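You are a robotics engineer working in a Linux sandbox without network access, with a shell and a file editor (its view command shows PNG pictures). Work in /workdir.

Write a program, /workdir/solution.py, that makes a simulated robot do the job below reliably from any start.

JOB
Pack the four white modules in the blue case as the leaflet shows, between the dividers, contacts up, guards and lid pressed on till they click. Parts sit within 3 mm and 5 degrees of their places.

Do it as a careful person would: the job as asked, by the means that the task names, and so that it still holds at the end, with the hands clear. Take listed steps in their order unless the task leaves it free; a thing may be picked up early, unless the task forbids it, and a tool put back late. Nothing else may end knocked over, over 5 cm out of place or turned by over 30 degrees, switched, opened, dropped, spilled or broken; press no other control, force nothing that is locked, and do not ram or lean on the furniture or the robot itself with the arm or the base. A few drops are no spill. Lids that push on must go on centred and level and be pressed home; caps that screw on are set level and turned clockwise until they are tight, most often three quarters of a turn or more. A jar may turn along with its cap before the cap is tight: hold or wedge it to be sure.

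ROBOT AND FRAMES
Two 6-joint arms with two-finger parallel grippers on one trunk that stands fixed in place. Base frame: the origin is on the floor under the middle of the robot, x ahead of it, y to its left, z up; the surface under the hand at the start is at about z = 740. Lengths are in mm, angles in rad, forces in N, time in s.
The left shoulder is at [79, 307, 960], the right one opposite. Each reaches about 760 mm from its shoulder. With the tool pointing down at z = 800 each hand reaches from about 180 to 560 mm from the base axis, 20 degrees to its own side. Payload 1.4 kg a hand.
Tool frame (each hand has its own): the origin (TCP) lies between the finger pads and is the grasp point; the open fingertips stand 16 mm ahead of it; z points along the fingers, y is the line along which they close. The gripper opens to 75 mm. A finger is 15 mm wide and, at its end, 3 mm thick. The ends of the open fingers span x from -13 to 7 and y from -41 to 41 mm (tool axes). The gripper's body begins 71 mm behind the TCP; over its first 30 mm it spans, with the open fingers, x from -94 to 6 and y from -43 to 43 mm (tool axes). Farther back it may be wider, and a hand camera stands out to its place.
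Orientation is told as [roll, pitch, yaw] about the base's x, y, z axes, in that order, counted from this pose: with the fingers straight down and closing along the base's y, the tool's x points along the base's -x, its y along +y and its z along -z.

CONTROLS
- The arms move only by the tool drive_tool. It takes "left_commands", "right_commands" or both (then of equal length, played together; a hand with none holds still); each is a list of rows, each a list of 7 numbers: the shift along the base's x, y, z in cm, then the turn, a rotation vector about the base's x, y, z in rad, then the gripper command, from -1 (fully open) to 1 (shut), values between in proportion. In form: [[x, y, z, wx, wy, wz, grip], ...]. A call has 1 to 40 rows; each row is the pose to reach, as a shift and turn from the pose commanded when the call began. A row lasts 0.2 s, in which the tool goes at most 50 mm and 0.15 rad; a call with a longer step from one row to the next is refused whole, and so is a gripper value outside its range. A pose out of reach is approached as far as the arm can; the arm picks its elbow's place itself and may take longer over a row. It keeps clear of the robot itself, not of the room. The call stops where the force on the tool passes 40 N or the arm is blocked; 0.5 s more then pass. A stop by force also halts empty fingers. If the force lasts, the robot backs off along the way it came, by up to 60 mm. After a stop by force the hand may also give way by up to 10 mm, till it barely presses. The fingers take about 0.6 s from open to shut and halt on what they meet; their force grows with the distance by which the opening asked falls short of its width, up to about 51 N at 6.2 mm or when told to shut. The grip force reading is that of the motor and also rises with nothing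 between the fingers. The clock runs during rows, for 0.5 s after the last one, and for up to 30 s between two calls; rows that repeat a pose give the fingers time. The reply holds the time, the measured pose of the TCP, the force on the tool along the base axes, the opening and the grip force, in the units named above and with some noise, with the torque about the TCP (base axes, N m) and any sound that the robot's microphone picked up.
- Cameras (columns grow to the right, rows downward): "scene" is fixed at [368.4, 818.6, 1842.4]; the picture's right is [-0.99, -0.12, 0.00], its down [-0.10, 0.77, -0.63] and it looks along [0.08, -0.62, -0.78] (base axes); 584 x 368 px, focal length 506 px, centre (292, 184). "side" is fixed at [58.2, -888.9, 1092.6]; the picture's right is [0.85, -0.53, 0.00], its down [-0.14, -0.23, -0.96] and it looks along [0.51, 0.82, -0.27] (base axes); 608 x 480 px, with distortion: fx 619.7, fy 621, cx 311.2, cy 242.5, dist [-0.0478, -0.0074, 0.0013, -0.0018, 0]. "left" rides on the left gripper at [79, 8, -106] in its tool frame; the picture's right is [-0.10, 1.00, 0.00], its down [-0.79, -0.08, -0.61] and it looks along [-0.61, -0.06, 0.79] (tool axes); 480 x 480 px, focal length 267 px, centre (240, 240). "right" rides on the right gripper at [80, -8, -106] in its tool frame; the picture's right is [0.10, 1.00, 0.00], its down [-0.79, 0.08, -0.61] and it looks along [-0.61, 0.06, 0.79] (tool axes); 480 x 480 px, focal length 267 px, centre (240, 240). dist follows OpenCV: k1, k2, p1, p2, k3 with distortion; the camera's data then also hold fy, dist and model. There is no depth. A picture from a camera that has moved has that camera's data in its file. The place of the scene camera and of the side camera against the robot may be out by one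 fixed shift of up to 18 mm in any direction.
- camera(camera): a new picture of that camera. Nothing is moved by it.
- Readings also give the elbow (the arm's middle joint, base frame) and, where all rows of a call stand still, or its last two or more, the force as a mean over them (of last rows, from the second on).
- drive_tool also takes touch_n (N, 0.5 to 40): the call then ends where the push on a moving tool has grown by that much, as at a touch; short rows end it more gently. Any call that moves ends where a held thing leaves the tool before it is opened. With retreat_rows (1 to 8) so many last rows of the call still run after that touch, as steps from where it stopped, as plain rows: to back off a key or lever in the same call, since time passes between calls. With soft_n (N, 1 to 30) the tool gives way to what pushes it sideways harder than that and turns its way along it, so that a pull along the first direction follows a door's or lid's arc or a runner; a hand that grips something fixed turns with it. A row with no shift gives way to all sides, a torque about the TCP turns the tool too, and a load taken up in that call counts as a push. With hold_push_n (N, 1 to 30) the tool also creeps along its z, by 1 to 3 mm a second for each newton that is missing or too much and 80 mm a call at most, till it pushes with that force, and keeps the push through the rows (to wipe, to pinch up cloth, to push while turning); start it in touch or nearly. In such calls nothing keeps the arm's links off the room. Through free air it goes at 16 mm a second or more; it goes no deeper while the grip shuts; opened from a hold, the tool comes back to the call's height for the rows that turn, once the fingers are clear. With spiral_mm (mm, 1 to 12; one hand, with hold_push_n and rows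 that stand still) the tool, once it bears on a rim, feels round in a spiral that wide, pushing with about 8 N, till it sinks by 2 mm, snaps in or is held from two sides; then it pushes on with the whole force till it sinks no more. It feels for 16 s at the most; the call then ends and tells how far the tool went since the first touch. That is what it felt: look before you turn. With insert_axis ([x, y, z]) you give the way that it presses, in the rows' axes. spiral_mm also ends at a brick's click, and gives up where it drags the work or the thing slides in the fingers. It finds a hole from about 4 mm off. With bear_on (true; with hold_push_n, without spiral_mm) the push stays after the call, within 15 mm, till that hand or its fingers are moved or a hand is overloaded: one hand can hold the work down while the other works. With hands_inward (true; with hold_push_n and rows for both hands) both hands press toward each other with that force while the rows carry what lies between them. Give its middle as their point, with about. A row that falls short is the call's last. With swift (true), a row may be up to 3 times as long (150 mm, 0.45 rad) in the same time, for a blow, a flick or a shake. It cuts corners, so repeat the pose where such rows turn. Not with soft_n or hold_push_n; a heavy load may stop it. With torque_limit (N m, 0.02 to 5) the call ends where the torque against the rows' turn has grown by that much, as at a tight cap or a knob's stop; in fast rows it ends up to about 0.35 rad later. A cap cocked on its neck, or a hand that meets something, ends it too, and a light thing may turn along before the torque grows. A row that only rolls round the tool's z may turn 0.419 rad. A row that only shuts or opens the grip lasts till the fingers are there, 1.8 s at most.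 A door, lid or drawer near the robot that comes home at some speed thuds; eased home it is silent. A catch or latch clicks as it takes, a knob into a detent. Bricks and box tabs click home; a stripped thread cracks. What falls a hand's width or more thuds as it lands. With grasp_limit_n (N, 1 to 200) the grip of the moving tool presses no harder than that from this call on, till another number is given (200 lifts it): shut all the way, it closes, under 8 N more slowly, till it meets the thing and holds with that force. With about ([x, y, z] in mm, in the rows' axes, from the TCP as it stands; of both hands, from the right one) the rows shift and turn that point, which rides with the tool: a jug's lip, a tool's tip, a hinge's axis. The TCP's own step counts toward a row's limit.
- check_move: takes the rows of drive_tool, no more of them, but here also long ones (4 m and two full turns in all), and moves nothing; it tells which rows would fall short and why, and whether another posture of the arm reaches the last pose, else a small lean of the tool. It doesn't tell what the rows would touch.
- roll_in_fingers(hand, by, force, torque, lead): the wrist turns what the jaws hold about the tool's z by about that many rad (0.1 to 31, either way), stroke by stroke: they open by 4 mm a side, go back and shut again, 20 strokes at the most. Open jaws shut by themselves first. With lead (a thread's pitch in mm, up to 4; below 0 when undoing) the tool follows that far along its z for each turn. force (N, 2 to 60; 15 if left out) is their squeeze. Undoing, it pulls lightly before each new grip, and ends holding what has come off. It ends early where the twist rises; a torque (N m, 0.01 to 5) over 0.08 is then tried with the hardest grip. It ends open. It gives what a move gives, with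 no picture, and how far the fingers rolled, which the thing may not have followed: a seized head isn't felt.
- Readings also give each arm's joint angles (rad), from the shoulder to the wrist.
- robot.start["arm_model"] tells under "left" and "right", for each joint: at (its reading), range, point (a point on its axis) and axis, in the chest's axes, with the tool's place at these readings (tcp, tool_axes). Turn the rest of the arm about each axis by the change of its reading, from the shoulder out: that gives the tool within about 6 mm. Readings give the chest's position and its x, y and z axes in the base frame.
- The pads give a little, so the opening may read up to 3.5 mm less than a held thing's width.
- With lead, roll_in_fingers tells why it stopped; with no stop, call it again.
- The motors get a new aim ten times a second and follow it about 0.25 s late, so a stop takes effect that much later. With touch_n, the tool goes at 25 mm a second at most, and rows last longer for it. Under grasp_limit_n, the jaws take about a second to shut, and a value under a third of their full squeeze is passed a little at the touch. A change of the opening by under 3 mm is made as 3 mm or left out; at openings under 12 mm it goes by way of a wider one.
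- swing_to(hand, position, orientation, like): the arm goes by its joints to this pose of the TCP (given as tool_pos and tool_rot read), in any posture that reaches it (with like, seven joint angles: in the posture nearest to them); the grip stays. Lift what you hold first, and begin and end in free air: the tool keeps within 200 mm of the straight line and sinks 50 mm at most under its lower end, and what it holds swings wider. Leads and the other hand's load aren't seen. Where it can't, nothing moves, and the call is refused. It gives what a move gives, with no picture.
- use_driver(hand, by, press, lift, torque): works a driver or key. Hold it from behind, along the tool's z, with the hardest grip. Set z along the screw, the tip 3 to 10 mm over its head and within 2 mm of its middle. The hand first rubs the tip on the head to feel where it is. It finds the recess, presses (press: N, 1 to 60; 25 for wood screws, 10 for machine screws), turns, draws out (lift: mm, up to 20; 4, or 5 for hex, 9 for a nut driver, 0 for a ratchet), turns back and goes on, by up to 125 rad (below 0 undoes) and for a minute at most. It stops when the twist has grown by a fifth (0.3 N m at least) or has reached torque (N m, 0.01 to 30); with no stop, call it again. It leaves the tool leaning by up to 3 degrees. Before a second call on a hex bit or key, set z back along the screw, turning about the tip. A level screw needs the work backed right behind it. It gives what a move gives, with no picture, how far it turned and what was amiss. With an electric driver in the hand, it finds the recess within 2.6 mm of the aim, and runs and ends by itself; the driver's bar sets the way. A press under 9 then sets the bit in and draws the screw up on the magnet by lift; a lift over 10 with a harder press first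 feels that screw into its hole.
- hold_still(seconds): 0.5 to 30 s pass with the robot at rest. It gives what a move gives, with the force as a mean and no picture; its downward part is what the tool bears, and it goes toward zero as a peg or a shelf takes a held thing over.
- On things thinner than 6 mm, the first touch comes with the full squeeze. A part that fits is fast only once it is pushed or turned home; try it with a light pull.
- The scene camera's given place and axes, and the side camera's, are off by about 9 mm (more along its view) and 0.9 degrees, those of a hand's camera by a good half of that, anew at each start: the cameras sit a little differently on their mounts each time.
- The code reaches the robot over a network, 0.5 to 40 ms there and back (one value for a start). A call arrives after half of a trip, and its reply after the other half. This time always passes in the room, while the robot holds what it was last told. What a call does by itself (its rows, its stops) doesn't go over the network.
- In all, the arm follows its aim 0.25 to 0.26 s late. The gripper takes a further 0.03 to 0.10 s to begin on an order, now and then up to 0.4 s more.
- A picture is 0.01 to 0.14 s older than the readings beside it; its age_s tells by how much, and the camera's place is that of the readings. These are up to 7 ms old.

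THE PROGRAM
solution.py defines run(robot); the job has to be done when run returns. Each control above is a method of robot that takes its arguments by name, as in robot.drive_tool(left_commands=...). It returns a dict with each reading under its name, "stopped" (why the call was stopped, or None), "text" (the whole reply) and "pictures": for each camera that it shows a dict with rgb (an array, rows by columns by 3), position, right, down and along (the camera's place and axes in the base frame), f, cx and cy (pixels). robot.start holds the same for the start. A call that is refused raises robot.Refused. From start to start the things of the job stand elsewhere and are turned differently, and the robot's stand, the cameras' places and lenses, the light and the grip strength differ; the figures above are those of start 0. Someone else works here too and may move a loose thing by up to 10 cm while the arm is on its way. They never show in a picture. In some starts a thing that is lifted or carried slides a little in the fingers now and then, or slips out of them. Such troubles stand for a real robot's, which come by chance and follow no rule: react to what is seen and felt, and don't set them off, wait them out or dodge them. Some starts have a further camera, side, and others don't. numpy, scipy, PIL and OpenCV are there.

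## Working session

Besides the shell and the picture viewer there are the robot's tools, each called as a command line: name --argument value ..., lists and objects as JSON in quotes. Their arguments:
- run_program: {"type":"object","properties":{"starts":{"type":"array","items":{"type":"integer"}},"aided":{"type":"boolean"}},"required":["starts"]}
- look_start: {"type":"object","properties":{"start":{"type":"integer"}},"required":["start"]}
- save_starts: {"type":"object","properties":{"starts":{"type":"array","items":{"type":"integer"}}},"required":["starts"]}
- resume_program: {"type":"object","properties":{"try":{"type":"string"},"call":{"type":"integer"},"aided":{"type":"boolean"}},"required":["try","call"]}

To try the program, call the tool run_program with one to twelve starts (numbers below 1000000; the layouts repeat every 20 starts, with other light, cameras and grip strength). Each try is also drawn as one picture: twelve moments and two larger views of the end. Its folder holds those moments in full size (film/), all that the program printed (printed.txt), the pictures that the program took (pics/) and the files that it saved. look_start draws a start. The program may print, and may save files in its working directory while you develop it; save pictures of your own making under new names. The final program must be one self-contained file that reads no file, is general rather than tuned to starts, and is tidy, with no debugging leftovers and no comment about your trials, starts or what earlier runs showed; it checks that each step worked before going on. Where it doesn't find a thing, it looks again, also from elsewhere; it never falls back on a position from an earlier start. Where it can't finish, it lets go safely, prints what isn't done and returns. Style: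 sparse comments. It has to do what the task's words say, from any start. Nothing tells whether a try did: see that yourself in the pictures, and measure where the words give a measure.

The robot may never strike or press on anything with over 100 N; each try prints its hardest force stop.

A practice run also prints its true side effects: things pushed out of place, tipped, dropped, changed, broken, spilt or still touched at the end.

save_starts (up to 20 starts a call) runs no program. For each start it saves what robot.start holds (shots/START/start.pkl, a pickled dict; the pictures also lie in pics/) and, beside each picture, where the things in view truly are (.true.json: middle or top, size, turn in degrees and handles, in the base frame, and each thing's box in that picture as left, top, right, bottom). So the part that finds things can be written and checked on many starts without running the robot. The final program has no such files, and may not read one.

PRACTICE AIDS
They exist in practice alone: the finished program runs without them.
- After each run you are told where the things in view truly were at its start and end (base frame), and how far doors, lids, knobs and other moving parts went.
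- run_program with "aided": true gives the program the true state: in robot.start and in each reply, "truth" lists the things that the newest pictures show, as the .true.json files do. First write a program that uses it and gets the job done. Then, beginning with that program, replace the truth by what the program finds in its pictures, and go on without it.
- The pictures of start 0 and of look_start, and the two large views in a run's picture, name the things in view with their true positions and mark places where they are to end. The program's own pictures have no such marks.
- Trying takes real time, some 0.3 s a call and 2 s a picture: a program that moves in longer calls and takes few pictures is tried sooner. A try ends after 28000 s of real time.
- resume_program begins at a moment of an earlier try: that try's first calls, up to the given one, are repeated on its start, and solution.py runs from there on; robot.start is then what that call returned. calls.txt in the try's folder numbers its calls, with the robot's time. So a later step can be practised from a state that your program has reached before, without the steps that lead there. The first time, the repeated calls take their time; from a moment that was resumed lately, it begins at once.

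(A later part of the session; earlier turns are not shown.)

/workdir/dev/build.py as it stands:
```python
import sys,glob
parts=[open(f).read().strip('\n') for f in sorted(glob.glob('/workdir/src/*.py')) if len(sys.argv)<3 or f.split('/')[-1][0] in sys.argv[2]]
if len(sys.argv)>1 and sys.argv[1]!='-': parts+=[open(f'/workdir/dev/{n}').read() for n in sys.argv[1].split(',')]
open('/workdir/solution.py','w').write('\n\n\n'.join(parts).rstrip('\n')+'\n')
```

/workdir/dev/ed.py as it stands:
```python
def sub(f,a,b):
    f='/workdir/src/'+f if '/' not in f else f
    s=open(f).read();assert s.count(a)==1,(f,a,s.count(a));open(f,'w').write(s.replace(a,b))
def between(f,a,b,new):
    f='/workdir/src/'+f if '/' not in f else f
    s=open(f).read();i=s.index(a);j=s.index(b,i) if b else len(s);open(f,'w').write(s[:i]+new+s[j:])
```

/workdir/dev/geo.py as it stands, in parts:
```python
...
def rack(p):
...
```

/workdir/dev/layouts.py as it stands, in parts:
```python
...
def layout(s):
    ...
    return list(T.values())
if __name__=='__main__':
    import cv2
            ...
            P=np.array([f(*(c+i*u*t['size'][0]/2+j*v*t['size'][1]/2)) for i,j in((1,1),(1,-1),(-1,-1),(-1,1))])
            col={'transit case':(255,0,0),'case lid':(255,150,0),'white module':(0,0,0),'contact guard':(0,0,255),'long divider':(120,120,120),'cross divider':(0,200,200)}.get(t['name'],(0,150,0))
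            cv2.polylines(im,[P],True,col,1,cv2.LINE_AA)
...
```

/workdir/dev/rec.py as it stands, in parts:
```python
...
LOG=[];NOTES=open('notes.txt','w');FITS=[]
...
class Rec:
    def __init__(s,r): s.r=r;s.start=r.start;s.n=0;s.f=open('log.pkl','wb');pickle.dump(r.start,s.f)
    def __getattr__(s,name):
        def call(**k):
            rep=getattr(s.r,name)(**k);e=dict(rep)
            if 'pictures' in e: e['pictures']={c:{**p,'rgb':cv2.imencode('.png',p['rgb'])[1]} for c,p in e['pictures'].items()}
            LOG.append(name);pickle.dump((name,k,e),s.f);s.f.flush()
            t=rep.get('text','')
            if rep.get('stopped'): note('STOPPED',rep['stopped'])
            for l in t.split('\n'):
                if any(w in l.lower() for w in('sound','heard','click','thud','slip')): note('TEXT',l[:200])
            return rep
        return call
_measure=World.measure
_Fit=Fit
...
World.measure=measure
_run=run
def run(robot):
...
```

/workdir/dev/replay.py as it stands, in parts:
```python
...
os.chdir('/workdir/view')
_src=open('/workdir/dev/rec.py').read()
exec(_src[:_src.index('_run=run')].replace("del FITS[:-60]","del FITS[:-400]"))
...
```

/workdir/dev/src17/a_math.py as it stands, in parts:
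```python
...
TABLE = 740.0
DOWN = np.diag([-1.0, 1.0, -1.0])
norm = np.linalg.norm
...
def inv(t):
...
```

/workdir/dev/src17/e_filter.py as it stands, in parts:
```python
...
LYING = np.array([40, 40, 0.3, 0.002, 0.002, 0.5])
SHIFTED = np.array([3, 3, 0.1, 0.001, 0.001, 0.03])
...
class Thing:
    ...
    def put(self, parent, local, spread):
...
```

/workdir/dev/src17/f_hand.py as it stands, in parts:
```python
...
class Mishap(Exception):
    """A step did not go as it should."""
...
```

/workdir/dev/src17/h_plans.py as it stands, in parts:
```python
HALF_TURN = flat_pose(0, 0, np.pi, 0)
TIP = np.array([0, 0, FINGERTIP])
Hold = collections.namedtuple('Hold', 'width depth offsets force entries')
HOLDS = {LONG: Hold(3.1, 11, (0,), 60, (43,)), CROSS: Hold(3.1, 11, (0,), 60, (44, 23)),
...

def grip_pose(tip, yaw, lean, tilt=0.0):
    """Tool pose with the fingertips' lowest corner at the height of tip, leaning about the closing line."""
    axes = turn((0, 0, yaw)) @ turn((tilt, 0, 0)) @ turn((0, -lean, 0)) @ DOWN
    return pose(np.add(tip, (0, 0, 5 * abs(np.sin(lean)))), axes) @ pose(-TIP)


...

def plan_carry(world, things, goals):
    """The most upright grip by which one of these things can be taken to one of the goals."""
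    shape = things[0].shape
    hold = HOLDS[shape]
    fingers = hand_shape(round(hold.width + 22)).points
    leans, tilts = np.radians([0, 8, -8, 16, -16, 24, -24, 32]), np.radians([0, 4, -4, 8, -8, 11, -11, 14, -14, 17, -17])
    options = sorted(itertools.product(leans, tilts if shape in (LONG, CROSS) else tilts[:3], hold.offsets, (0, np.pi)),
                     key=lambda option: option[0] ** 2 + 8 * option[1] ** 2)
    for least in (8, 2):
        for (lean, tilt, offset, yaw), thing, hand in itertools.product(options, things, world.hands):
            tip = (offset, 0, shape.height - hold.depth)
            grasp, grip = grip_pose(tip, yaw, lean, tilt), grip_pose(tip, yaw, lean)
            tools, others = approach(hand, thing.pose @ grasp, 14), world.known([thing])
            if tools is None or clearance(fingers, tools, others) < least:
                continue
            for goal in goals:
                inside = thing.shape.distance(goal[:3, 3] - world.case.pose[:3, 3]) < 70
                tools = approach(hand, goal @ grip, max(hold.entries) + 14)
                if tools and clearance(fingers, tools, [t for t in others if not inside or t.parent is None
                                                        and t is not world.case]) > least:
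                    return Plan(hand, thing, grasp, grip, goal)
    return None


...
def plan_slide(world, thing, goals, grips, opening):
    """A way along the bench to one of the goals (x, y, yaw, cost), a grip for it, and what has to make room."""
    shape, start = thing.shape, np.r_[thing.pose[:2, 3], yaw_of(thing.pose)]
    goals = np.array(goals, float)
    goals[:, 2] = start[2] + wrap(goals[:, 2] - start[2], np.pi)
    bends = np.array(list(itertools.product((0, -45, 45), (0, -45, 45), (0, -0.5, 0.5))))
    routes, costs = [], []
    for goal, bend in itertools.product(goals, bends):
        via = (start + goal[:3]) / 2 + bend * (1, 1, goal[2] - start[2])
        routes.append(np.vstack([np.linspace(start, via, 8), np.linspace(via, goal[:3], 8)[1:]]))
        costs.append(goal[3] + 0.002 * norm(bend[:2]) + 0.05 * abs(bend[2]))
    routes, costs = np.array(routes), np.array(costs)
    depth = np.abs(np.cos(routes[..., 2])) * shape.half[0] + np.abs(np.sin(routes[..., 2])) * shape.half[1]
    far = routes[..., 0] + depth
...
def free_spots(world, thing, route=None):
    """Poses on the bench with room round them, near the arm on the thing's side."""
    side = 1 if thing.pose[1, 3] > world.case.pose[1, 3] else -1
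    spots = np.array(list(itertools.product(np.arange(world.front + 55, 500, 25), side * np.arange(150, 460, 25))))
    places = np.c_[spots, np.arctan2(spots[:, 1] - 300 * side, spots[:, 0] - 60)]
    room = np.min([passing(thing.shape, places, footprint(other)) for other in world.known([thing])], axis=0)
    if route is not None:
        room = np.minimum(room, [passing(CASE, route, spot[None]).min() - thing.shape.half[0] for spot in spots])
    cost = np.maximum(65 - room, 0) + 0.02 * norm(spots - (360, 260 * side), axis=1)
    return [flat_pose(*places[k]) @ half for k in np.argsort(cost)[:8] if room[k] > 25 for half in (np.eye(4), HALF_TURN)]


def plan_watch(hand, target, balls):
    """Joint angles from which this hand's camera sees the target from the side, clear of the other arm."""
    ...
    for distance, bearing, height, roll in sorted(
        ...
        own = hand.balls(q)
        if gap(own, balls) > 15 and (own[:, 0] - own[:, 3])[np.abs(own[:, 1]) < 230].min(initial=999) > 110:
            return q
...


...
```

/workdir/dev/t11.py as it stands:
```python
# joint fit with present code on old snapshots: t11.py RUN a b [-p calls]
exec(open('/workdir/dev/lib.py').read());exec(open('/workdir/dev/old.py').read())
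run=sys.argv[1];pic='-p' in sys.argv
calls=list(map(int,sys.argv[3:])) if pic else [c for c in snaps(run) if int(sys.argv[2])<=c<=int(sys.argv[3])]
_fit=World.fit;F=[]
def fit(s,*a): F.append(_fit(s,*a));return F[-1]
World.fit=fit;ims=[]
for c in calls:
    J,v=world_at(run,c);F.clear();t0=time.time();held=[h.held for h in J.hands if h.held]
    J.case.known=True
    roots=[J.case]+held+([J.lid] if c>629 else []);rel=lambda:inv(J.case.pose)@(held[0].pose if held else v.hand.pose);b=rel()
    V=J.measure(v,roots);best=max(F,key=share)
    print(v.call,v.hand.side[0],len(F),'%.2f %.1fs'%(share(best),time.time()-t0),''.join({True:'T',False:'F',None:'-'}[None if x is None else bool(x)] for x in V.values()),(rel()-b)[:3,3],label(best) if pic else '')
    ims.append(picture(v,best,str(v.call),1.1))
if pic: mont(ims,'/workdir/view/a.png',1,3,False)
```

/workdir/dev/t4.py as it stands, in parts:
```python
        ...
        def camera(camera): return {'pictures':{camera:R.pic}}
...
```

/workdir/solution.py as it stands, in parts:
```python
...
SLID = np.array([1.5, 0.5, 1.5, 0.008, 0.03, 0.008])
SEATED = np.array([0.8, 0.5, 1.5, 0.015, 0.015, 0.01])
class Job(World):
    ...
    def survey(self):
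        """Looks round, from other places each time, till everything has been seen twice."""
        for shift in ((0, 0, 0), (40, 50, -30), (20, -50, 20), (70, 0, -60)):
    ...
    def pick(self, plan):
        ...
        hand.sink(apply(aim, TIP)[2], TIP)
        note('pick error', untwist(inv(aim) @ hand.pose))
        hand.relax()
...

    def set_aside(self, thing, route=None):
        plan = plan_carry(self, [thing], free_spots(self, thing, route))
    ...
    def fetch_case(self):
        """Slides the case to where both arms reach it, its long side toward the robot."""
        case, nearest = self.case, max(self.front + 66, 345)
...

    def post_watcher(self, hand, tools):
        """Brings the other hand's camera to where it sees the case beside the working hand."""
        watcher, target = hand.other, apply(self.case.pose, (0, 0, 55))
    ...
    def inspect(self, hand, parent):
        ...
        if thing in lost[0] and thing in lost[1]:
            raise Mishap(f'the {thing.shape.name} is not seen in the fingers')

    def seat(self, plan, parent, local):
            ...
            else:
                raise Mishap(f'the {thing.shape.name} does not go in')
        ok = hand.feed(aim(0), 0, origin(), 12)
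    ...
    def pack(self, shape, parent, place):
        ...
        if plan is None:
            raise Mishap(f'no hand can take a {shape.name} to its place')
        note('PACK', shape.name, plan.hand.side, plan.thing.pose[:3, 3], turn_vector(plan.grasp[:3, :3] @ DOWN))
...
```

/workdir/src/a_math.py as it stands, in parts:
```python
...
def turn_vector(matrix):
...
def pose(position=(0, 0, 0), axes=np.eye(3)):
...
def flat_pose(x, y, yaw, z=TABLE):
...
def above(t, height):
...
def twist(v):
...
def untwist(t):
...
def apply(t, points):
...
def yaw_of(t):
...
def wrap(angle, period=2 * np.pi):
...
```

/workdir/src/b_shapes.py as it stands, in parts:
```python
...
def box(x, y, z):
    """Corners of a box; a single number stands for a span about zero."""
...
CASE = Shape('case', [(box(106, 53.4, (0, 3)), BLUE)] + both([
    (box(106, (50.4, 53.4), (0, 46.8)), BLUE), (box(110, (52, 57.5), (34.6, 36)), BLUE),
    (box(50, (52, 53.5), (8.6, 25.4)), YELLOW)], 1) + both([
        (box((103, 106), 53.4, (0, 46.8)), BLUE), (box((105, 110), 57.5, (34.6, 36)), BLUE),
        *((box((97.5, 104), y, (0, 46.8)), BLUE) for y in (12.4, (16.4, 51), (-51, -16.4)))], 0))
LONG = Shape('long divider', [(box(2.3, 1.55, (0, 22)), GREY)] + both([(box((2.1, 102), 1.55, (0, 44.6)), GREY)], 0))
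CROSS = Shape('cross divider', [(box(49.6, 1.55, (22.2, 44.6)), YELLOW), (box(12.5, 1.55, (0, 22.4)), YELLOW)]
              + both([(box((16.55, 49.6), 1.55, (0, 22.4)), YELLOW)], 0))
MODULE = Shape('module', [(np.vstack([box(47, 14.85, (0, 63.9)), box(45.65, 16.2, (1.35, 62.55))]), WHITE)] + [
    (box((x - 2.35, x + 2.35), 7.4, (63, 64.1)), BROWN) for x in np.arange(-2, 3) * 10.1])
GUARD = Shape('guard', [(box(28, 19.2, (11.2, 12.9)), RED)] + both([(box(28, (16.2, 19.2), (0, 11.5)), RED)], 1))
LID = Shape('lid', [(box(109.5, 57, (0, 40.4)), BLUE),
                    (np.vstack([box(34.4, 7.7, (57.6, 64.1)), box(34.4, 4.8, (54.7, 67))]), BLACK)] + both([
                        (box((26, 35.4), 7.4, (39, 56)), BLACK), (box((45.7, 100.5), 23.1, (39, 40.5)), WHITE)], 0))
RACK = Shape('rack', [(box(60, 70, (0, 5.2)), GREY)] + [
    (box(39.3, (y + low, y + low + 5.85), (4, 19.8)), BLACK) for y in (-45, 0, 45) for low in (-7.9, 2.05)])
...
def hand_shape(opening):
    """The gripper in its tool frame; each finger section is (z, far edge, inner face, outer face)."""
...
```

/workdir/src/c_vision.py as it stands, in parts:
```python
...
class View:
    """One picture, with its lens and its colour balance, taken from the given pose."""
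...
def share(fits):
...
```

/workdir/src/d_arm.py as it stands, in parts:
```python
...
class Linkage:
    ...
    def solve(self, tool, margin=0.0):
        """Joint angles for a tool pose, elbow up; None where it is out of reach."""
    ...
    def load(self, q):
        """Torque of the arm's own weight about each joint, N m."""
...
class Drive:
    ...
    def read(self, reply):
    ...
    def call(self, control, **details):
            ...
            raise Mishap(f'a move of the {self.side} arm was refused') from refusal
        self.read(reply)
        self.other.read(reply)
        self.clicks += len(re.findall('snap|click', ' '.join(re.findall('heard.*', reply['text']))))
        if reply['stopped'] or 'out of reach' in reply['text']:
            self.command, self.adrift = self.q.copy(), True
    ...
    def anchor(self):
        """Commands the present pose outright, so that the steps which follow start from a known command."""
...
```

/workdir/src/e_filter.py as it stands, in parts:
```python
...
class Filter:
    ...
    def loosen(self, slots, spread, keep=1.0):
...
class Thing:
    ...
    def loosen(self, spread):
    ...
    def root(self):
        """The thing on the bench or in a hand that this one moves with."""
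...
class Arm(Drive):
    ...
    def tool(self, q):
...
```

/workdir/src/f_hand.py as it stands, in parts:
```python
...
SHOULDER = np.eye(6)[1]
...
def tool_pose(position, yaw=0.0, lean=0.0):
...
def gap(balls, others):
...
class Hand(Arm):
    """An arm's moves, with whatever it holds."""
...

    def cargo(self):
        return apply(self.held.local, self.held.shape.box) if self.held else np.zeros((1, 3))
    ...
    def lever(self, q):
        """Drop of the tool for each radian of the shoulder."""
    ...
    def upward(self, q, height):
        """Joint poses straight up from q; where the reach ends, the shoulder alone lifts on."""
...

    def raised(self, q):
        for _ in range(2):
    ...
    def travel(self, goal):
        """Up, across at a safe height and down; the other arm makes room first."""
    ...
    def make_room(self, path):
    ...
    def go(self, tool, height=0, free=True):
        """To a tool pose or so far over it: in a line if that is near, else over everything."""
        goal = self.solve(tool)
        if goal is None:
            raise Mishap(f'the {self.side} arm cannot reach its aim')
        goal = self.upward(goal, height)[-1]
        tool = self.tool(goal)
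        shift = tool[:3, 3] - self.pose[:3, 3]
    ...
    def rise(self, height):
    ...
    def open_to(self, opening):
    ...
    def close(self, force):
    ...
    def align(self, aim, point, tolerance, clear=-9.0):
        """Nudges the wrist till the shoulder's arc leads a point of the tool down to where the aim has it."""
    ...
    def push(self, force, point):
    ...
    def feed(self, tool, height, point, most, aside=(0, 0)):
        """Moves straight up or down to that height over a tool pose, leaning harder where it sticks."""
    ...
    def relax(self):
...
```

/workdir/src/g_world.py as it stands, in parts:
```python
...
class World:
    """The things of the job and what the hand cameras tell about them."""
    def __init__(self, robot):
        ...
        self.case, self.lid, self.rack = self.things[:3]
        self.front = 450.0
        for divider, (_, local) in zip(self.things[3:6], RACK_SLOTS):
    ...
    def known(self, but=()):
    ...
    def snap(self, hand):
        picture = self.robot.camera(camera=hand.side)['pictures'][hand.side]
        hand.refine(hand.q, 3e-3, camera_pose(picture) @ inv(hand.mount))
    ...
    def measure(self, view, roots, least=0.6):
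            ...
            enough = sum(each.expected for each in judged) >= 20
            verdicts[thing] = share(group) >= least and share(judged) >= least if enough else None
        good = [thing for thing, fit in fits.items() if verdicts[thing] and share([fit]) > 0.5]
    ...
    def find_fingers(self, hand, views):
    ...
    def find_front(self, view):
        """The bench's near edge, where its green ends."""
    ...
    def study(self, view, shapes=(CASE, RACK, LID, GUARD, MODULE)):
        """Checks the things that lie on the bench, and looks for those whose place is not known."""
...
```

```bash
cd /workdir && cat > src/i_job.py <<'E'
LOOKOUTS = [((270, 170, 970), 0, 0.05), ((350, 170, 1030), 0, 0.4), ((340, 500, 1030), 0.2, 0.4),
            ((260, 500, 970), 0.15, 0.05)]
LID_PLACE = pose((0, 0, 37))


class Handling(World):
    """Finding, taking and moving things on the bench."""

    def look_out(self, hand, lookout, shift=(0, 0, 0)):
        position, yaw, lean = lookout
        side = np.sign(hand.linkage.base[1])
        hand.go(tool_pose(np.add(position, shift) * (1, side, 1), side * yaw, lean))
        return self.snap(hand)

    def calibrate(self):
        for hand in self.hands:
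            hand.anchor()
        for hand in self.hands:
            views = [View(self.robot.start['pictures'][hand.side], np.eye(4))]
            for lookout in LOOKOUTS[::-1] * 2:
                views.append(self.look_out(hand, lookout))
                if len(views) > 2 and self.find_fingers(hand, views):
                    break
            else:
                raise Mishap(f'the {hand.side} camera does not show its fingers')

    def missing(self):
        return [thing for thing in self.things if thing.parent is None and not (thing.known and thing.sightings > 1)]

    def survey(self):
        """Looks round, from other places each time, till everything has been seen twice."""
        def detour(option):
            hand, ((x, y, _), _, lean) = option
            middle = (x + 50 + 300 * lean, y * np.sign(hand.linkage.base[1]))
            return min(norm(thing.pose[:2, 3] - middle) for thing in self.missing()) + 300 * bool(hand.held)

        for shift in ((0, 0, 0), (40, 50, -30), (20, -50, 20), (70, 0, -60)):
            options = list(itertools.product(self.hands, LOOKOUTS))
            while options and self.missing():
                hand, lookout = options.pop(options.index(min(options, key=detour)))
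                view = self.look_out(hand, lookout, shift)
                self.study(view)
                if lookout is LOOKOUTS[0] and self.front is None:
                    self.find_front(view)
        if self.missing():
            raise Mishap(f'a {self.missing()[0].shape.name} cannot be found')

    def look(self, hands, roots):
        """Verdicts on these things and what they hold; one camera that finds a thing is enough."""
        verdicts = {}
        for view in [self.snap(hand) for hand in hands][::-1]:
            for thing, verdict in self.measure(view, roots).items():
                verdicts[thing] = verdicts.get(thing) if verdict is None else verdict or bool(verdicts.get(thing))
        return verdicts

    def landmarks(self, thing):
        others = [other for other in self.known([thing.root]) if other.parent is None]
        return [thing.root, *sorted(others, key=lambda other: norm(other.pose[:3, 3] - thing.pose[:3, 3]))[:2]]

    def hover(self, hand, thing, grasp, height):
        """Goes over a grasp and checks that the thing is still there."""
        hand.go(thing.pose @ grasp, height)
        if not self.look([hand], self.landmarks(thing))[thing]:
            thing.root.known = False
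            hand.rise(70)
            self.study(self.snap(hand), [thing.root.shape])
            raise Mishap(f'the {thing.shape.name} is not where it was')

    def pick(self, plan):
        hand, thing, hold = plan.hand, plan.thing, HOLDS[plan.thing.shape]
        hand.grip = 1 - (hold.width + 24) / 37.5
        for height in (35, 14):
            self.hover(hand, thing, plan.grasp, hold.depth + height)
        aim, source, rest = thing.pose @ plan.grasp, thing.parent, thing.local
        hand.go(aim, 3)
        hand.align(aim, TIP, 0.8)
        hand.sink(apply(aim, TIP)[2], TIP)
        note('pick error', untwist(inv(aim) @ hand.pose))
        hand.relax()
        hand.close(10 if source is self.rack else hold.force)
        offset = untwist(inv(hand.pose) @ thing.pose @ plan.grip) * (1, 0, 1, 0, 1, 0)
        thing.put(hand, twist(offset) @ inv(plan.grip), SLID)
        hand.held = thing
        if not hand.holds() or source is self.rack and not hand.feed(hand.pose, 16, TIP, 18, aside=hand.pose[:2, 2]):
            note('width', hand.width)
            self.release(hand, source, rest, SEATED if source else 2 * SHIFTED)
            raise Mishap(f'the {thing.shape.name} did not come with the fingers')
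        if source is self.rack:
            hand.relax()
            hand.close(hold.force)

    def release(self, hand, parent, local, spread):
        thing, hand.held = hand.held, None
        thing.put(parent, local, spread)
        hand.relax()
        hand.open_to(HOLDS[thing.shape].width + 16)
        hand.rise(HOLDS[thing.shape].depth + 25)

    def release_on_bench(self, hand):
        t = hand.held.pose
        self.release(hand, None, flat_pose(*t[:2, 3], yaw_of(t)), 2 * SHIFTED)

    def put_down(self, hand, goal):
        thing = hand.held
        hand.go(goal @ inv(thing.local), 20)
        self.look([hand], self.landmarks(thing))
        hand.go(goal @ inv(thing.local), 4)
        hand.sink(TABLE - 3, thing.local[:3, 3], force=2)
        self.release_on_bench(hand)
        self.look([hand], self.landmarks(thing))

    def set_aside(self, thing, route=None):
        plan = plan_carry(self, [thing], free_spots(self, thing, route), AWKWARD)
        if plan is None:
            raise Mishap(f'there is no way to set a {thing.shape.name} aside')
        note('ASIDE', thing, plan.hand.side, thing.pose[:2, 3], plan.goal[:2, 3], turn_vector(plan.grasp[:3, :3] @ DOWN))
        self.pick(plan)
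        self.put_down(plan.hand, plan.goal)

    def drag(self, plan):
        hand, route = plan.hand, plan.goal
        start = inv(flat_pose(*route[0])) @ hand.pose
        path = [hand.solve(flat_pose(*place) @ start) for place in route[1:]]
        path = [q for q in path if q is not None]
        hand.make_room(path)
        hand.follow(path, free=False)

    def fetch_case(self):
        """Slides the case to where both arms reach it, its long side toward the robot."""
        case, nearest = self.case, max(self.front + 66, 345)
        goals = [(nearest + x, y, np.pi / 2 + yaw, x / 100 + abs(y + 10) / 150 + abs(yaw))
                 for x in (0, 20) for y in (-50, -30, -10, 10, 30) for yaw in (0, -0.15, 0.15)]
        walls = [((x, y, 39), yaw) for x in (0, 35, -35, 70, -70) for y in (51.9, -51.9) for yaw in (0, np.pi)]
        walls += [((x, y, 39), yaw) for y in (0, 33, -33) for x in (101.7, -101.7) for yaw in (np.pi / 2, -np.pi / 2)]
        grips = [grip_pose(tip, yaw, lean) for lean in (0, 0.2, -0.2, 0.4) for tip, yaw in walls]
        for _ in range(12):
            if (-12 < case.pose[0, 3] - nearest < 35 and abs(case.pose[1, 3] + 10) < 55
                    and abs(wrap(yaw_of(case.pose) - np.pi / 2, np.pi)) < 0.25):
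                return
            plan, blockers = plan_slide(self, case, goals, grips, 27)
            note('SLIDE', plan.hand.side, plan.goal[[0, 7, -1]], blockers)
            if blockers:
                self.set_aside(blockers[0], plan.goal)
                continue
            self.pick(plan)
            self.drag(plan)
            self.release_on_bench(plan.hand)
            plan.hand.rise(50)
            self.study(self.snap(plan.hand), [CASE])
            self.survey()
        raise Mishap('the case cannot be brought within reach')

    def fetch_lid(self):
        """Draws the lid closer by its handle."""
        lid, far = self.lid, np.sign(self.lid.pose[0, 1])
        way = lid.pose[:2, 1] * far
        places = [lid.pose[:2, 3] - pull * way + (0, y) for pull in np.arange(30, 260, 15) for y in (0, -25, 25)]
        goals = [(*p, yaw_of(lid.pose), abs(min(norm(p - h.linkage.base[:2]) for h in self.hands) - 440) / 50)
                 for p in places]
        grips = [grip_pose((0, far * (22 + 18 * np.tan(lean)), 46), far * np.pi / 2, lean)
                 for lean in (0.3, 0.45, 0.6, 0.7, 0.8, 0.9)]
        plan, _ = plan_slide(self, lid, goals, grips, 36)
        hand = plan.hand
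        note('RAKE', plan.goal[[0, 7, -1]], turn_vector(plan.grasp[:3, :3] @ DOWN))
        hand.grip = 1 - 36 / 37.5
        self.hover(hand, lid, plan.grasp, 40)
        aim = lid.pose @ plan.grasp
        hand.go(aim, 4)
        hand.sink(apply(aim, TIP)[2], TIP)
        self.drag(plan)
        hand.go(pose(np.r_[12 * way, 6]) @ hand.pose, free=False)
        hand.rise(60)
        lid.put(None, pose(np.r_[12 * way, 0]) @ flat_pose(*plan.goal[-1]), 3 * SHIFTED)
        self.study(self.snap(hand), [LID])
        self.survey()


class Job(Handling):
    """The packing itself."""

    def post_watcher(self, hand, tools):
        """Brings the other hand's camera to where it sees the case beside the working hand."""
        watcher, target = hand.other, apply(self.case.pose, (0, 0, 55))
        balls = np.vstack([hand.balls(q) for q in [hand.q, *map(hand.solve, tools)] if q is not None])
        x, y, z = apply(inv(watcher.camera.pose), target)
        if gap(watcher.balls(watcher.q), balls) < 10 or abs(y / z + 0.38) > 0.12 or abs(x / z) > 0.25:
            q = plan_watch(watcher, target, balls)
            note('watch', q)
            watcher.travel(watcher.home if q is None else q)

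    def inspect(self, hand, jolt=0.2):
        """Both cameras measure the held thing against the case."""
        thing = hand.held
        thing.loosen(jolt * SLID)
        self.case.loosen(0.5 * jolt * SHIFTED)
        verdicts = self.look([hand, hand.other], [self.case, thing])
        if not verdicts[self.case]:
            self.case.known = False
            raise Mishap('the case is not where it was')
        if not verdicts[thing] or not hand.holds():
            raise Mishap(f'the {thing.shape.name} is not seen in the fingers')

    def seat(self, hand, parent, local):
        thing, entries = hand.held, HOLDS[hand.held.shape].entries

        def aim(height):
            return above(parent.pose @ local, height) @ inv(thing.local)

        def heights():
            return apply(inv(parent.pose @ local) @ thing.pose, thing.shape.box[::2])[:, 2]

        def error():
            return untwist(inv(parent.pose @ local) @ thing.pose) * [1, 1, 1, 1e3, 1e3, 1e3]

        hand.go(aim(entries[0]), 22)
        self.post_watcher(hand, [aim(0)])
        self.inspect(hand, 1)
        note('hover', error())
        hand.clicks = 0
        for entry in entries:
            for _ in range(4):
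                hand.go(aim(entry), 7, free=entry == entries[0])
                hand.align(aim(entry), thing.local[:3, 3], 1.0, clear=3)
                for _ in range(3):
                    self.inspect(hand)
                    before = thing.pose
                    note('near', error())
                    hand.align(aim(entry), thing.local[:3, 3], 0.5, clear=2)
                    if norm(thing.pose[:2, 3] - before[:2, 3]) < 1.5:
                        break
                note('aligned', error())
                hand.sink((parent.pose @ local)[2, 3] + entry - 6, thing.local[:3, 3])
                self.inspect(hand, 1)
                note('in', heights().max() < entry - 2, error())
                if heights().max() < entry - 2:
                    break
            else:
                raise Mishap(f'the {thing.shape.name} does not go in')
        hand.feed(aim(0), 0, thing.local[:3, 3], 12)
        note('down', error())
        for force in (5, 10, 15, 20, 25, 30):
            hand.push(force, apply(thing.local, (0, 0, thing.shape.height)))
            note('push', force, error(), hand.reply[hand.side + '_force'])
            if hand.clicks if thing.shape in (GUARD, LID) else heights().max() < 1 or force >= 15:
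                break
        self.inspect(hand, 1)
        note('pushed', hand.clicks, error())
        self.release(hand, parent, local, SEATED)
        self.case.loosen(SHIFTED)
        verdicts = self.look([hand, hand.other], [self.case])
        note('seated', verdicts[thing], error())

    def pack(self, shape, parent, place):
        hand = next((hand for hand in self.hands if hand.held), None)
        if hand is None:
            things = [thing for thing in self.known() if thing.shape is shape and thing.parent in (None, self.rack)]
            for _ in range(4):
                plan = plan_carry(self, things, [parent.pose @ place @ half for half in HALVES],
                                  AWKWARD if shape in (LONG, CROSS) else EASY)
                if plan:
                    break
                self.fetch_case()
                self.fetch_lid() if shape is LID else self.set_aside(things[0])
            else:
                raise Mishap(f'no hand can take a {shape.name} to its place')
            note('PACK', shape.name, plan.hand.side, plan.thing.pose[:3, 3], turn_vector(plan.grasp[:3, :3] @ DOWN))
            self.pick(plan)
            hand = plan.hand
        thing = hand.held
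        ways = [(hand.solve(parent.pose @ place @ half @ inv(thing.local)), place @ half) for half in HALVES]
        ways = [(abs(q[5]), local) for q, local in ways if q is not None]
        if not ways:
            raise Mishap(f'the {shape.name} cannot be brought to its place')
        self.seat(hand, parent, min(ways, key=lambda way: way[0])[1])
        return thing

    def regain(self):
        """Frees the arms after a mishap and finds what has gone astray."""
        for hand in self.hands:
            if hand.held and not hand.holds():
                thing, hand.held = hand.held, None
                note('DROPPED', thing, thing.pose[:3, 3])
                thing.put(None, flat_pose(*thing.pose[:2, 3], yaw_of(thing.pose)), LYING)
                thing.known = False
            elif hand.held is self.case:
                self.release_on_bench(hand)
            if hand.adrift:
                hand.rise(25)
                hand.anchor()
        self.survey()

    def attempt(self, step, *details):
        for left in range(5, -1, -1):
            try:
                self.regain()
                return step(*details)
            except Mishap as mishap:
                note('MISHAP', mishap)
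                if not left or 'cannot be found' in str(mishap):
                    raise

    def work(self):
        self.calibrate()
        self.attempt(self.fetch_case)
        for y in (14.4, -14.4):
            self.attempt(self.pack, LONG, self.case, pose((0, y, 4.5)))
        self.attempt(self.pack, CROSS, self.case, flat_pose(0, 0, np.pi / 2, 4.5))
        modules = [self.attempt(self.pack, MODULE, self.case, pose((x, y, 3))) for x in (49.5, -49.5) for y in (33.2, -33.2)]
        for module in modules:
            self.attempt(self.pack, GUARD, module, pose((0, 0, 52.7)))
        self.attempt(self.pack, LID, self.case, LID_PLACE)
        for hand in self.hands:
            hand.travel(hand.home)


def run(robot):
    Job(robot).work()
E
python3 - <<'E'
exec(open('/workdir/dev/ed.py').read())
sub('g_world.py',"self.front = 450.0","self.front = None")
sub('d_arm.py',"        self.read(reply)\n        self.other.read(reply)\n","        self.read(reply)\n        self.other.read(reply)\n        self.reply = reply\n")
sub('f_hand.py',"    def cargo(self):",'''    def holds(self):
        width = HOLDS[self.held.shape].width
        return max(width - 4, 0.4 * width) < self.width < width + 7

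    def cargo(self):''')
sub('h_plans.py',"HALF_TURN = flat_pose(0, 0, np.pi, 0)\n","HALF_TURN = flat_pose(0, 0, np.pi, 0)\nHALVES = np.eye(4), HALF_TURN\n")
sub('h_plans.py',"for half in (np.eye(4), HALF_TURN)]","for half in HALVES]")
between('h_plans.py',"Hold = coll","def grip_pose",'''Hold = collections.namedtuple('Hold', 'width depth force entries')
HOLDS = {LONG: Hold(3.1, 11, 60, (43,)), CROSS: Hold(3.1, 11, 60, (44, 23)), MODULE: Hold(32.4, 14, 30, (45,)),
         GUARD: Hold(38.4, 9.5, 28, (11.5,)), LID: Hold(15.4, 19, 60, (33, 11)), CASE: Hold(3.0, 8, 40, ())}
Plan = collections.namedtuple('Plan', 'hand thing grasp grip goal')
# Leans and tilts of the fingers in degrees, the most upright first.
EASY = [(lean, 0) for lean in (0, 8, -8, 16, -16)]
AWKWARD = sorted(itertools.product((0, 8, -8, 16, -16, 24, -24, 32), (0, 4, -4, 8, -8, 11, -11, 14, -14, 17, -17)),
                 key=lambda slant: slant[0] ** 2 + 8 * slant[1] ** 2)


''')
between('h_plans.py',"def plan_carry","            grasp, grip = grip",'''def plan_carry(world, things, goals, slants):
    """The most upright grip by which one of these things can be taken to one of the goals."""
    shape = things[0].shape
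    hold = HOLDS[shape]
    fingers, tip = hand_shape(round(hold.width + 22)).points, (0, 0, shape.height - hold.depth)
    for least in (8, 2):
        for (lean, tilt), yaw, thing, hand in itertools.product(np.radians(slants), (0, np.pi), things, world.hands):
''')
sub('h_plans.py',"""        if gap(own, balls) > 15 and (own""","""        if gap(own[15:], np.r_[hand.linkage.base[:2], 990, 70][None]) < 10:
            continue
        if gap(own, balls) > 15 and (own""")
between('dev/rec.py',"_measure=World.measure","_run=run",'''_fit=World.fit
def fit(s,view,*a):
    F=_fit(s,view,*a);FITS.append((view.call,view,F));del FITS[:-60];return F
World.fit=fit
_snap=World.snap
def snap(s,h):
    v=_snap(s,h);v.call=len(LOG);return v
World.snap=snap
_measure=World.measure
def measure(s,view,roots,**k):
    V=_measure(s,view,roots,**k);F=max([f[2] for f in FITS[-2:] if f[1] is view and len(f[2])==len(V)],key=share)
    bad=['%s%d/%d'%(t.shape.name[:2],f.hits,f.expected) for (t,v),f in zip(V.items(),F) if v is False and t.root is t]
    if bad: note('  miss',view.call,view.hand.side[0],*bad,k.get('least',''))
    return V
World.measure=measure
''')
sub('dev/rec.py',"s.r=r;s.start=r.start;","s.r=r;s.Refused=r.Refused;s.start=r.start;")
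sub('dev/rec.py',"for w in('sound','heard','click','thud','slip')","for w in('sound','heard','click','thud','slip','out of reach')")
sub('g_world.py',"verdicts[thing] = share(group) >= least and share(judged) >= least if enough else None","verdicts[thing] = bool(min(share(group), share(judged)) >= least) if enough else None")
E
cat > dev/fake.py <<'E'
# kinematic dry run of planner on true layouts (no vision)
exec(open('/workdir/dev/lib.py').read())
NAMES={'case':'transit case','lid':'case lid','module':'white module','guard':'contact guard','long divider':'long divider','cross divider':'cross divider'}
def note(*a):
    if a[0]=='MISHAP': raise AssertionError(a[1])
    if VERB and a[0].isupper(): print('  ',*[np.round(x,2).tolist() if isinstance(x,np.ndarray) else x.shape.name if isinstance(x,Thing) else [y.shape.name for y in x] if isinstance(x,list) else x for x in a])
VERB='-v' in sys.argv
def follow(self,path,free=True,**o):
    for q in path:
        STAT['gap']=min(STAT['gap'],gap(self.balls(q),self.other.balls(self.other.q)))
    self.q=np.array(path[-1]);STAT['rows']+=len(path);return True
Hand.follow=follow;Hand.play=lambda s,*a,**k:True;Hand.align=lambda s,*a,**k:True;Hand.feed=lambda s,t,h,*a,**k:(setattr(s,"q",s.upward(s.solve(t,-.06),h)[-1]),True)[1]
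def sink(s,h,p,force=3):
    if s.held and s.held.shape in(GUARD,MODULE) and h<TABLE: h=TABLE
    s.q=s.q+SHOULDER*(apply(s.pose,p)[2]-h)/s.lever(s.q);return True
Hand.sink=sink;Hand.holds=lambda s:True;Hand.reply=collections.defaultdict(int);Hand.anchor=lambda s:setattr(s,'adrift',False)
Hand.push=lambda s,*a:setattr(s,'clicks',1)
Job.look=lambda s,*a,**k:collections.defaultdict(lambda:True);Job.snap=lambda s,h:None;Job.study=lambda s,*a:None;Job.survey=lambda s:None
for nm in('set_aside','drag','post_watcher'):
    def w(old,nm):
        def f(*a,**k): STAT[nm]=STAT.get(nm,0)+1;assert STAT[nm]<30;return old(*a,**k)
        return f
    setattr(Job,nm,w(getattr(Job,nm),nm))
_pc=plan_carry
def plan_carry(w,t,*a,**k):
    p=_pc(w,t,*a,**k)
    if p: r=p.grasp[:3,2];STAT['leans'].append('%s%s%d/%d'%(t[0].shape.name[0],p.hand.side[0].upper(),np.degrees(np.arcsin(abs(r[0])))+.5,np.degrees(np.arcsin(abs(r[1])))+.5))
    return p
_pw=plan_watch
def plan_watch(*a):
    q=_pw(*a);STAT['blind']=STAT.get('blind',0)+(q is None);return q
def setup(s):
    class R: start=pickle.load(open(f'/workdir/shots/{s}/start.pkl','rb'))
    J=Job(R);L=layout(s)
    for t in J.things:
        if t.shape in(RACK,LONG,CROSS): continue
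        u=[u for u in L if u['name']==NAMES[t.shape.name]]
        if not u: print('missing',t.shape.name);continue
        L.remove(u[0]);t.put(None,flat_pose(*u[0]['centre'][:2],np.radians(u[0]['yaw'])),SHIFTED)
    c=[u for u in L if u['name']=='cross divider'][0]['centre'];J.rack.put(None,flat_pose(c[0]+45,c[1],-np.pi/2),SHIFTED);J.front=c[0]-240
    for h in J.hands: h.q=h.home;h.adrift=False
    J.calibrate=lambda:None
    return J
if __name__=='__main__':
  for s in [int(a) for a in sys.argv[1:] if a!='-v'] or range(20):
    STAT=dict(gap=999,rows=0,leans=[]);J=setup(s);t0=time.time()
    try: J.work();r='ok'
    except (Mishap,AssertionError) as e: r=repr(e)
    print(s,r,'gap %.0f aside %d drag %d blind %d %.0fs'%(STAT['gap'],STAT.get('set_aside',0),STAT.get('drag',0),STAT.get('blind',0),time.time()-t0),' '.join(l for l in STAT['leans'] if not l.endswith('L0/0') and not l.endswith('R0/0')),flush=True)
E
(python3 dev/fake.py 0 1 2 3 4 5 6 7 8 9 > view/f1.txt 2>&1 & python3 dev/fake.py 10 11 12 13 14 15 16 17 18 19 > view/f2.txt 2>&1; wait); cat view/f1.txt view/f2.txt; python3 dev/layouts.py
```

```text
0 ok gap 17 aside 1 drag 2 blind 0 7s lL0/8 lL8/14 mR8/0 gL8/0 gL16/0
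1 ok gap 16 aside 2 drag 2 blind 0 7s lL0/8 lL8/14 mR8/0 gL8/0
2 ok gap 15 aside 2 drag 2 blind 0 7s lL0/4 lL0/14 mR8/0 gL8/0
3 AssertionError(Mishap('the lid does not go in')) gap 16 aside 3 drag 2 blind 0 6s lL0/8 gL8/0
4 ok gap 13 aside 1 drag 2 blind 0 6s lL0/4 lL0/14 mR8/0 mR8/0 gL8/0
5 AssertionError(Mishap('the lid does not go in')) gap 16 aside 2 drag 2 blind 0 6s gL8/0 gL24/4 lL0/8 lL32/12 mR8/0 gL8/0 gL16/0
6 AssertionError(Mishap('the lid does not go in')) gap 16 aside 2 drag 2 blind 0 6s gL8/0
7 AssertionError(Mishap('there is no way to set a module aside')) gap 999 aside 1 drag 0 blind 0 2s 
8 ok gap 15 aside 2 drag 2 blind 0 7s gL8/0 lL0/8 lL8/14 mR8/0 gL8/0
9 AssertionError(Mishap('the lid does not go in')) gap 16 aside 2 drag 2 blind 0 6s gL0/8 lL24/4 lL32/7 cL8/0 mR8/0 gL16/0
10 ok gap 12 aside 2 drag 1 blind 0 7s lL0/4 gL8/0 gL8/0
11 AssertionError(Mishap('there is no way to bring the case within reach')) gap 999 aside 0 drag 0 blind 0 0s 
12 ok gap 15 aside 2 drag 2 blind 0 7s lL0/8 lL8/14 mR8/0 gL8/0
13 AssertionError(Mishap('the lid does not go in')) gap 16 aside 2 drag 2 blind 0 7s lL0/4 gL16/0
14 AssertionError(Mishap('the lid does not go in')) gap 12 aside 2 drag 2 blind 0 6s lL0/8 lL24/13 gL16/0 gL16/0
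15 AssertionError(Mishap('the lid does not go in')) gap 15 aside 4 drag 2 blind 0 6s gL8/4 lR8/4 lR24/4 mR8/0
16 ok gap 15 aside 2 drag 2 blind 0 7s lL0/8 lL8/14 mR8/0 gL8/0
17 AssertionError(Mishap('the lid does not go in')) gap 13 aside 2 drag 2 blind 0 7s lL8/4
18 ok gap 13 aside 2 drag 2 blind 0 6s lL0/8 lL24/13 gL16/0
19 ok gap 15 aside 2 drag 2 blind 0 7s lL0/8 lL8/14 mR8/0 mR8/0 gL8/0
{'transit case', 'cross divider', 'contact guard', 'white module', 'case lid', 'long divider'}
```

View /workdir/view/lay.png

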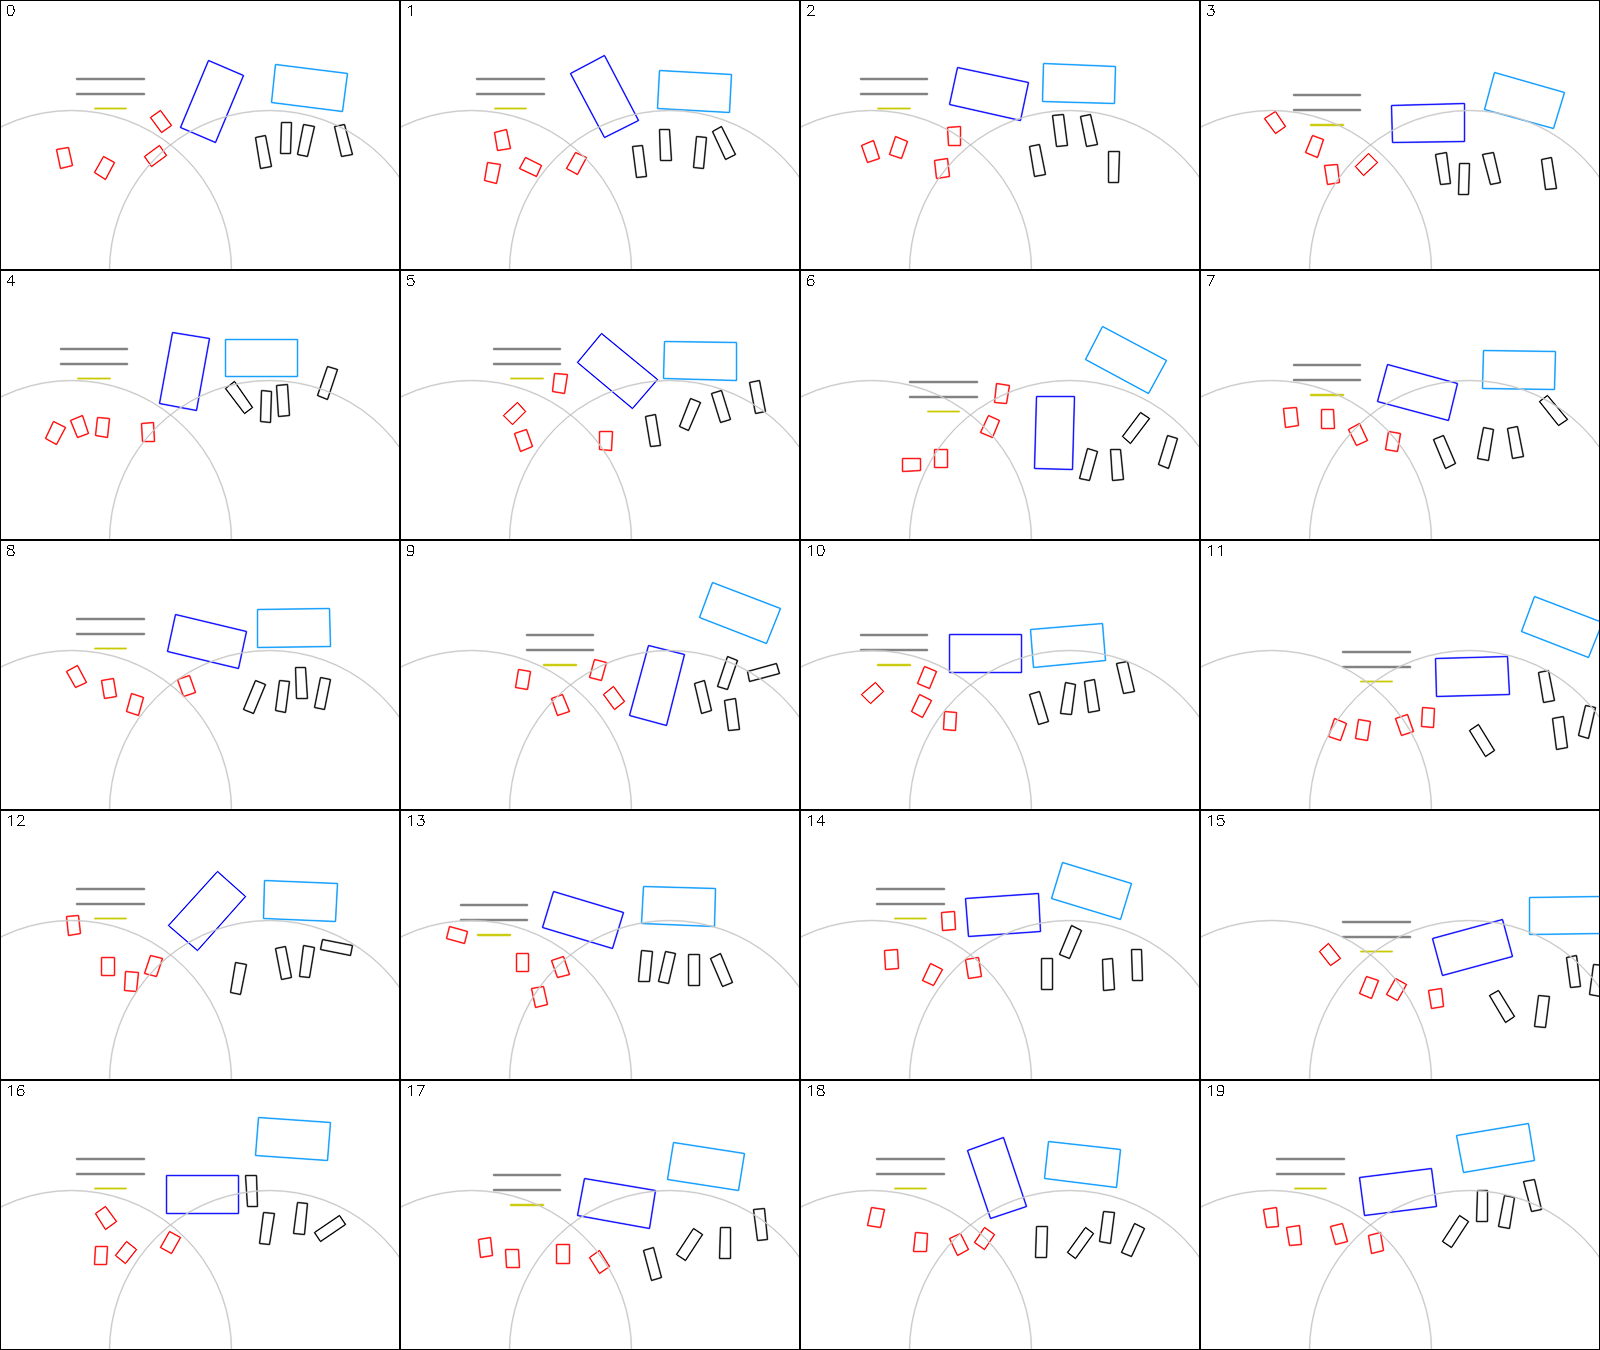

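```bash
cd /workdir && python3 - <<'E'
exec(open('/workdir/dev/ed.py').read())
sub('h_plans.py',"itertools.product((0, -45, 45), (0, -45, 45), (0, -0.5, 0.5))","itertools.product((0, -45, 45, -80), (0, -45, 45, -110, 110), (0, -0.5, 0.5))")
sub('h_plans.py',"np.arange(world.front + 55, 500, 25), side * np.arange(150, 460, 25)","np.arange(world.front + 50, 500, 20), side * np.arange(150, 620, 20)")
sub('h_plans.py',"np.argsort(cost)[:8] if room[k] > 25","np.argsort(cost)[:12] if room[k] > 25")
sub('f_hand.py',"    def raised(self, q):",'''    def on_arc(self, tool, height):
        """The pose from which the shoulder alone lowers the tool by that height to this one."""
        q = self.reach(tool)
        return self.tool(q - SHOULDER * height / self.lever(q))

    def reach(self, tool):
        q = self.solve(tool)
        if q is None:
            raise Mishap(f'the {self.side} arm cannot reach its aim')
        return q

    def raised(self, q):''')
between('f_hand.py',"        goal = self.solve(tool)\n","        tool = self.tool(goal)","        goal = self.upward(self.reach(tool), height)[-1]\n")
sub('i_job.py',"hand.go(aim(entry), 7, free=entry == entries[0])","hand.go(hand.on_arc(aim(entry), 6), free=entry == entries[0])")
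sub('i_job.py',"        hand.go(aim, 3)\n","        hand.go(hand.on_arc(aim, 3))\n")
E
(python3 dev/fake.py 0 1 2 3 4 5 6 7 8 9 > view/f1.txt 2>&1 & python3 dev/fake.py 10 11 12 13 14 15 16 17 18 19 > view/f2.txt 2>&1; wait); cat view/f1.txt view/f2.txt | grep -v "^[0-9]* ok .*blind 0 [0-9]s"; python3 dev/fake.py 11 7 -v | grep -v PACK
```

```text
   SLIDE right [[465.0, -310.0, -1.54], [325.0, -205.0, -1.55], [345.0, -10.0, -1.57]] ['module', 'guard', 'guard', 'guard', 'guard']
   ASIDE module right [271.0, -339.0] [260.0, -450.0] [0.0, 0.0, 0.0]
   SLIDE right [[465.0, -310.0, -1.54], [325.0, -205.0, -1.55], [345.0, -10.0, -1.57]] ['guard', 'guard', 'guard', 'guard']
   ASIDE guard left [341.0, -176.0] [360.0, 250.0] [-0.07, -0.28, 0.01]
   SLIDE right [[465.0, -310.0, -1.54], [325.0, -205.0, -1.55], [345.0, -10.0, -1.57]] ['guard', 'guard', 'guard']
   ASIDE guard left [318.0, -105.0] [360.0, 370.0] [0.0, 0.0, 0.0]
   SLIDE right [[465.0, -310.0, -1.54], [325.0, -205.0, -1.55], [345.0, -10.0, -1.57]] ['guard', 'guard']
   ASIDE guard left [303.0, 21.0] [480.0, 250.0] [0.0, 0.0, 0.0]
   SLIDE right [[465.0, -310.0, -1.54], [325.0, -205.0, -1.55], [345.0, -10.0, -1.57]] ['guard']
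   ASIDE guard left [304.0, 98.0] [480.0, 390.0] [0.0, 0.0, 0.0]
   SLIDE right [[465.0, -310.0, -1.54], [325.0, -205.0, -1.55], [345.0, -10.0, -1.57]] []
   RAKE [[615.0, -581.0, -1.94], [523.98, -558.56, -1.94], [432.95, -536.12, -1.94]] [0.63, -0.63, 1.48]
11 ok gap 13 aside 5 drag 2 blind 0 9s gL16/4 lR8/4 lR24/4
   SLIDE right [[507.0, -145.0, -1.83], [426.0, -97.5, -1.7], [345.0, -50.0, -1.57]] ['module', 'guard', 'guard']
   ASIDE module right [328.0, -226.0] [310.0, -590.0] [0.0, 0.0, 0.0]
   SLIDE right [[507.0, -145.0, -1.83], [426.0, -97.5, -1.7], [345.0, -50.0, -1.57]] ['guard', 'guard']
   ASIDE guard left [359.0, -70.0] [310.0, 270.0] [0.0, 0.0, 0.0]
   SLIDE right [[507.0, -145.0, -1.83], [426.0, -97.5, -1.7], [345.0, -50.0, -1.57]] ['guard']
   ASIDE guard left [379.0, 36.0] [430.0, 350.0] [0.0, 0.0, 0.0]
   SLIDE right [[507.0, -145.0, -1.83], [426.0, -97.5, -1.7], [345.0, -50.0, -1.57]] []
7 ok gap 15 aside 3 drag 1 blind 0 8s lL0/8 gL16/0 lR16/0
```

```bash
cd /workdir && python3 - <<'E'
exec(open('/workdir/dev/ed.py').read())
sub('h_plans.py',"""    places = np.c_[spots,""","""    spots = spots[spots[:, 1] > min(other.pose[1, 3] for other in world.known()) - 80]
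    places = np.c_[spots,""")
E
python3 dev/fake.py 7 11 && python3 dev/build.py rec.py && python3 -c "import ast;ast.parse(open('solution.py').read())"
```

```text
7 ok gap 15 aside 3 drag 1 blind 0 9s lL0/8 gL16/0 lR16/0
11 ok gap 13 aside 5 drag 2 blind 0 8s gL16/4 lR8/4 lR24/4
```

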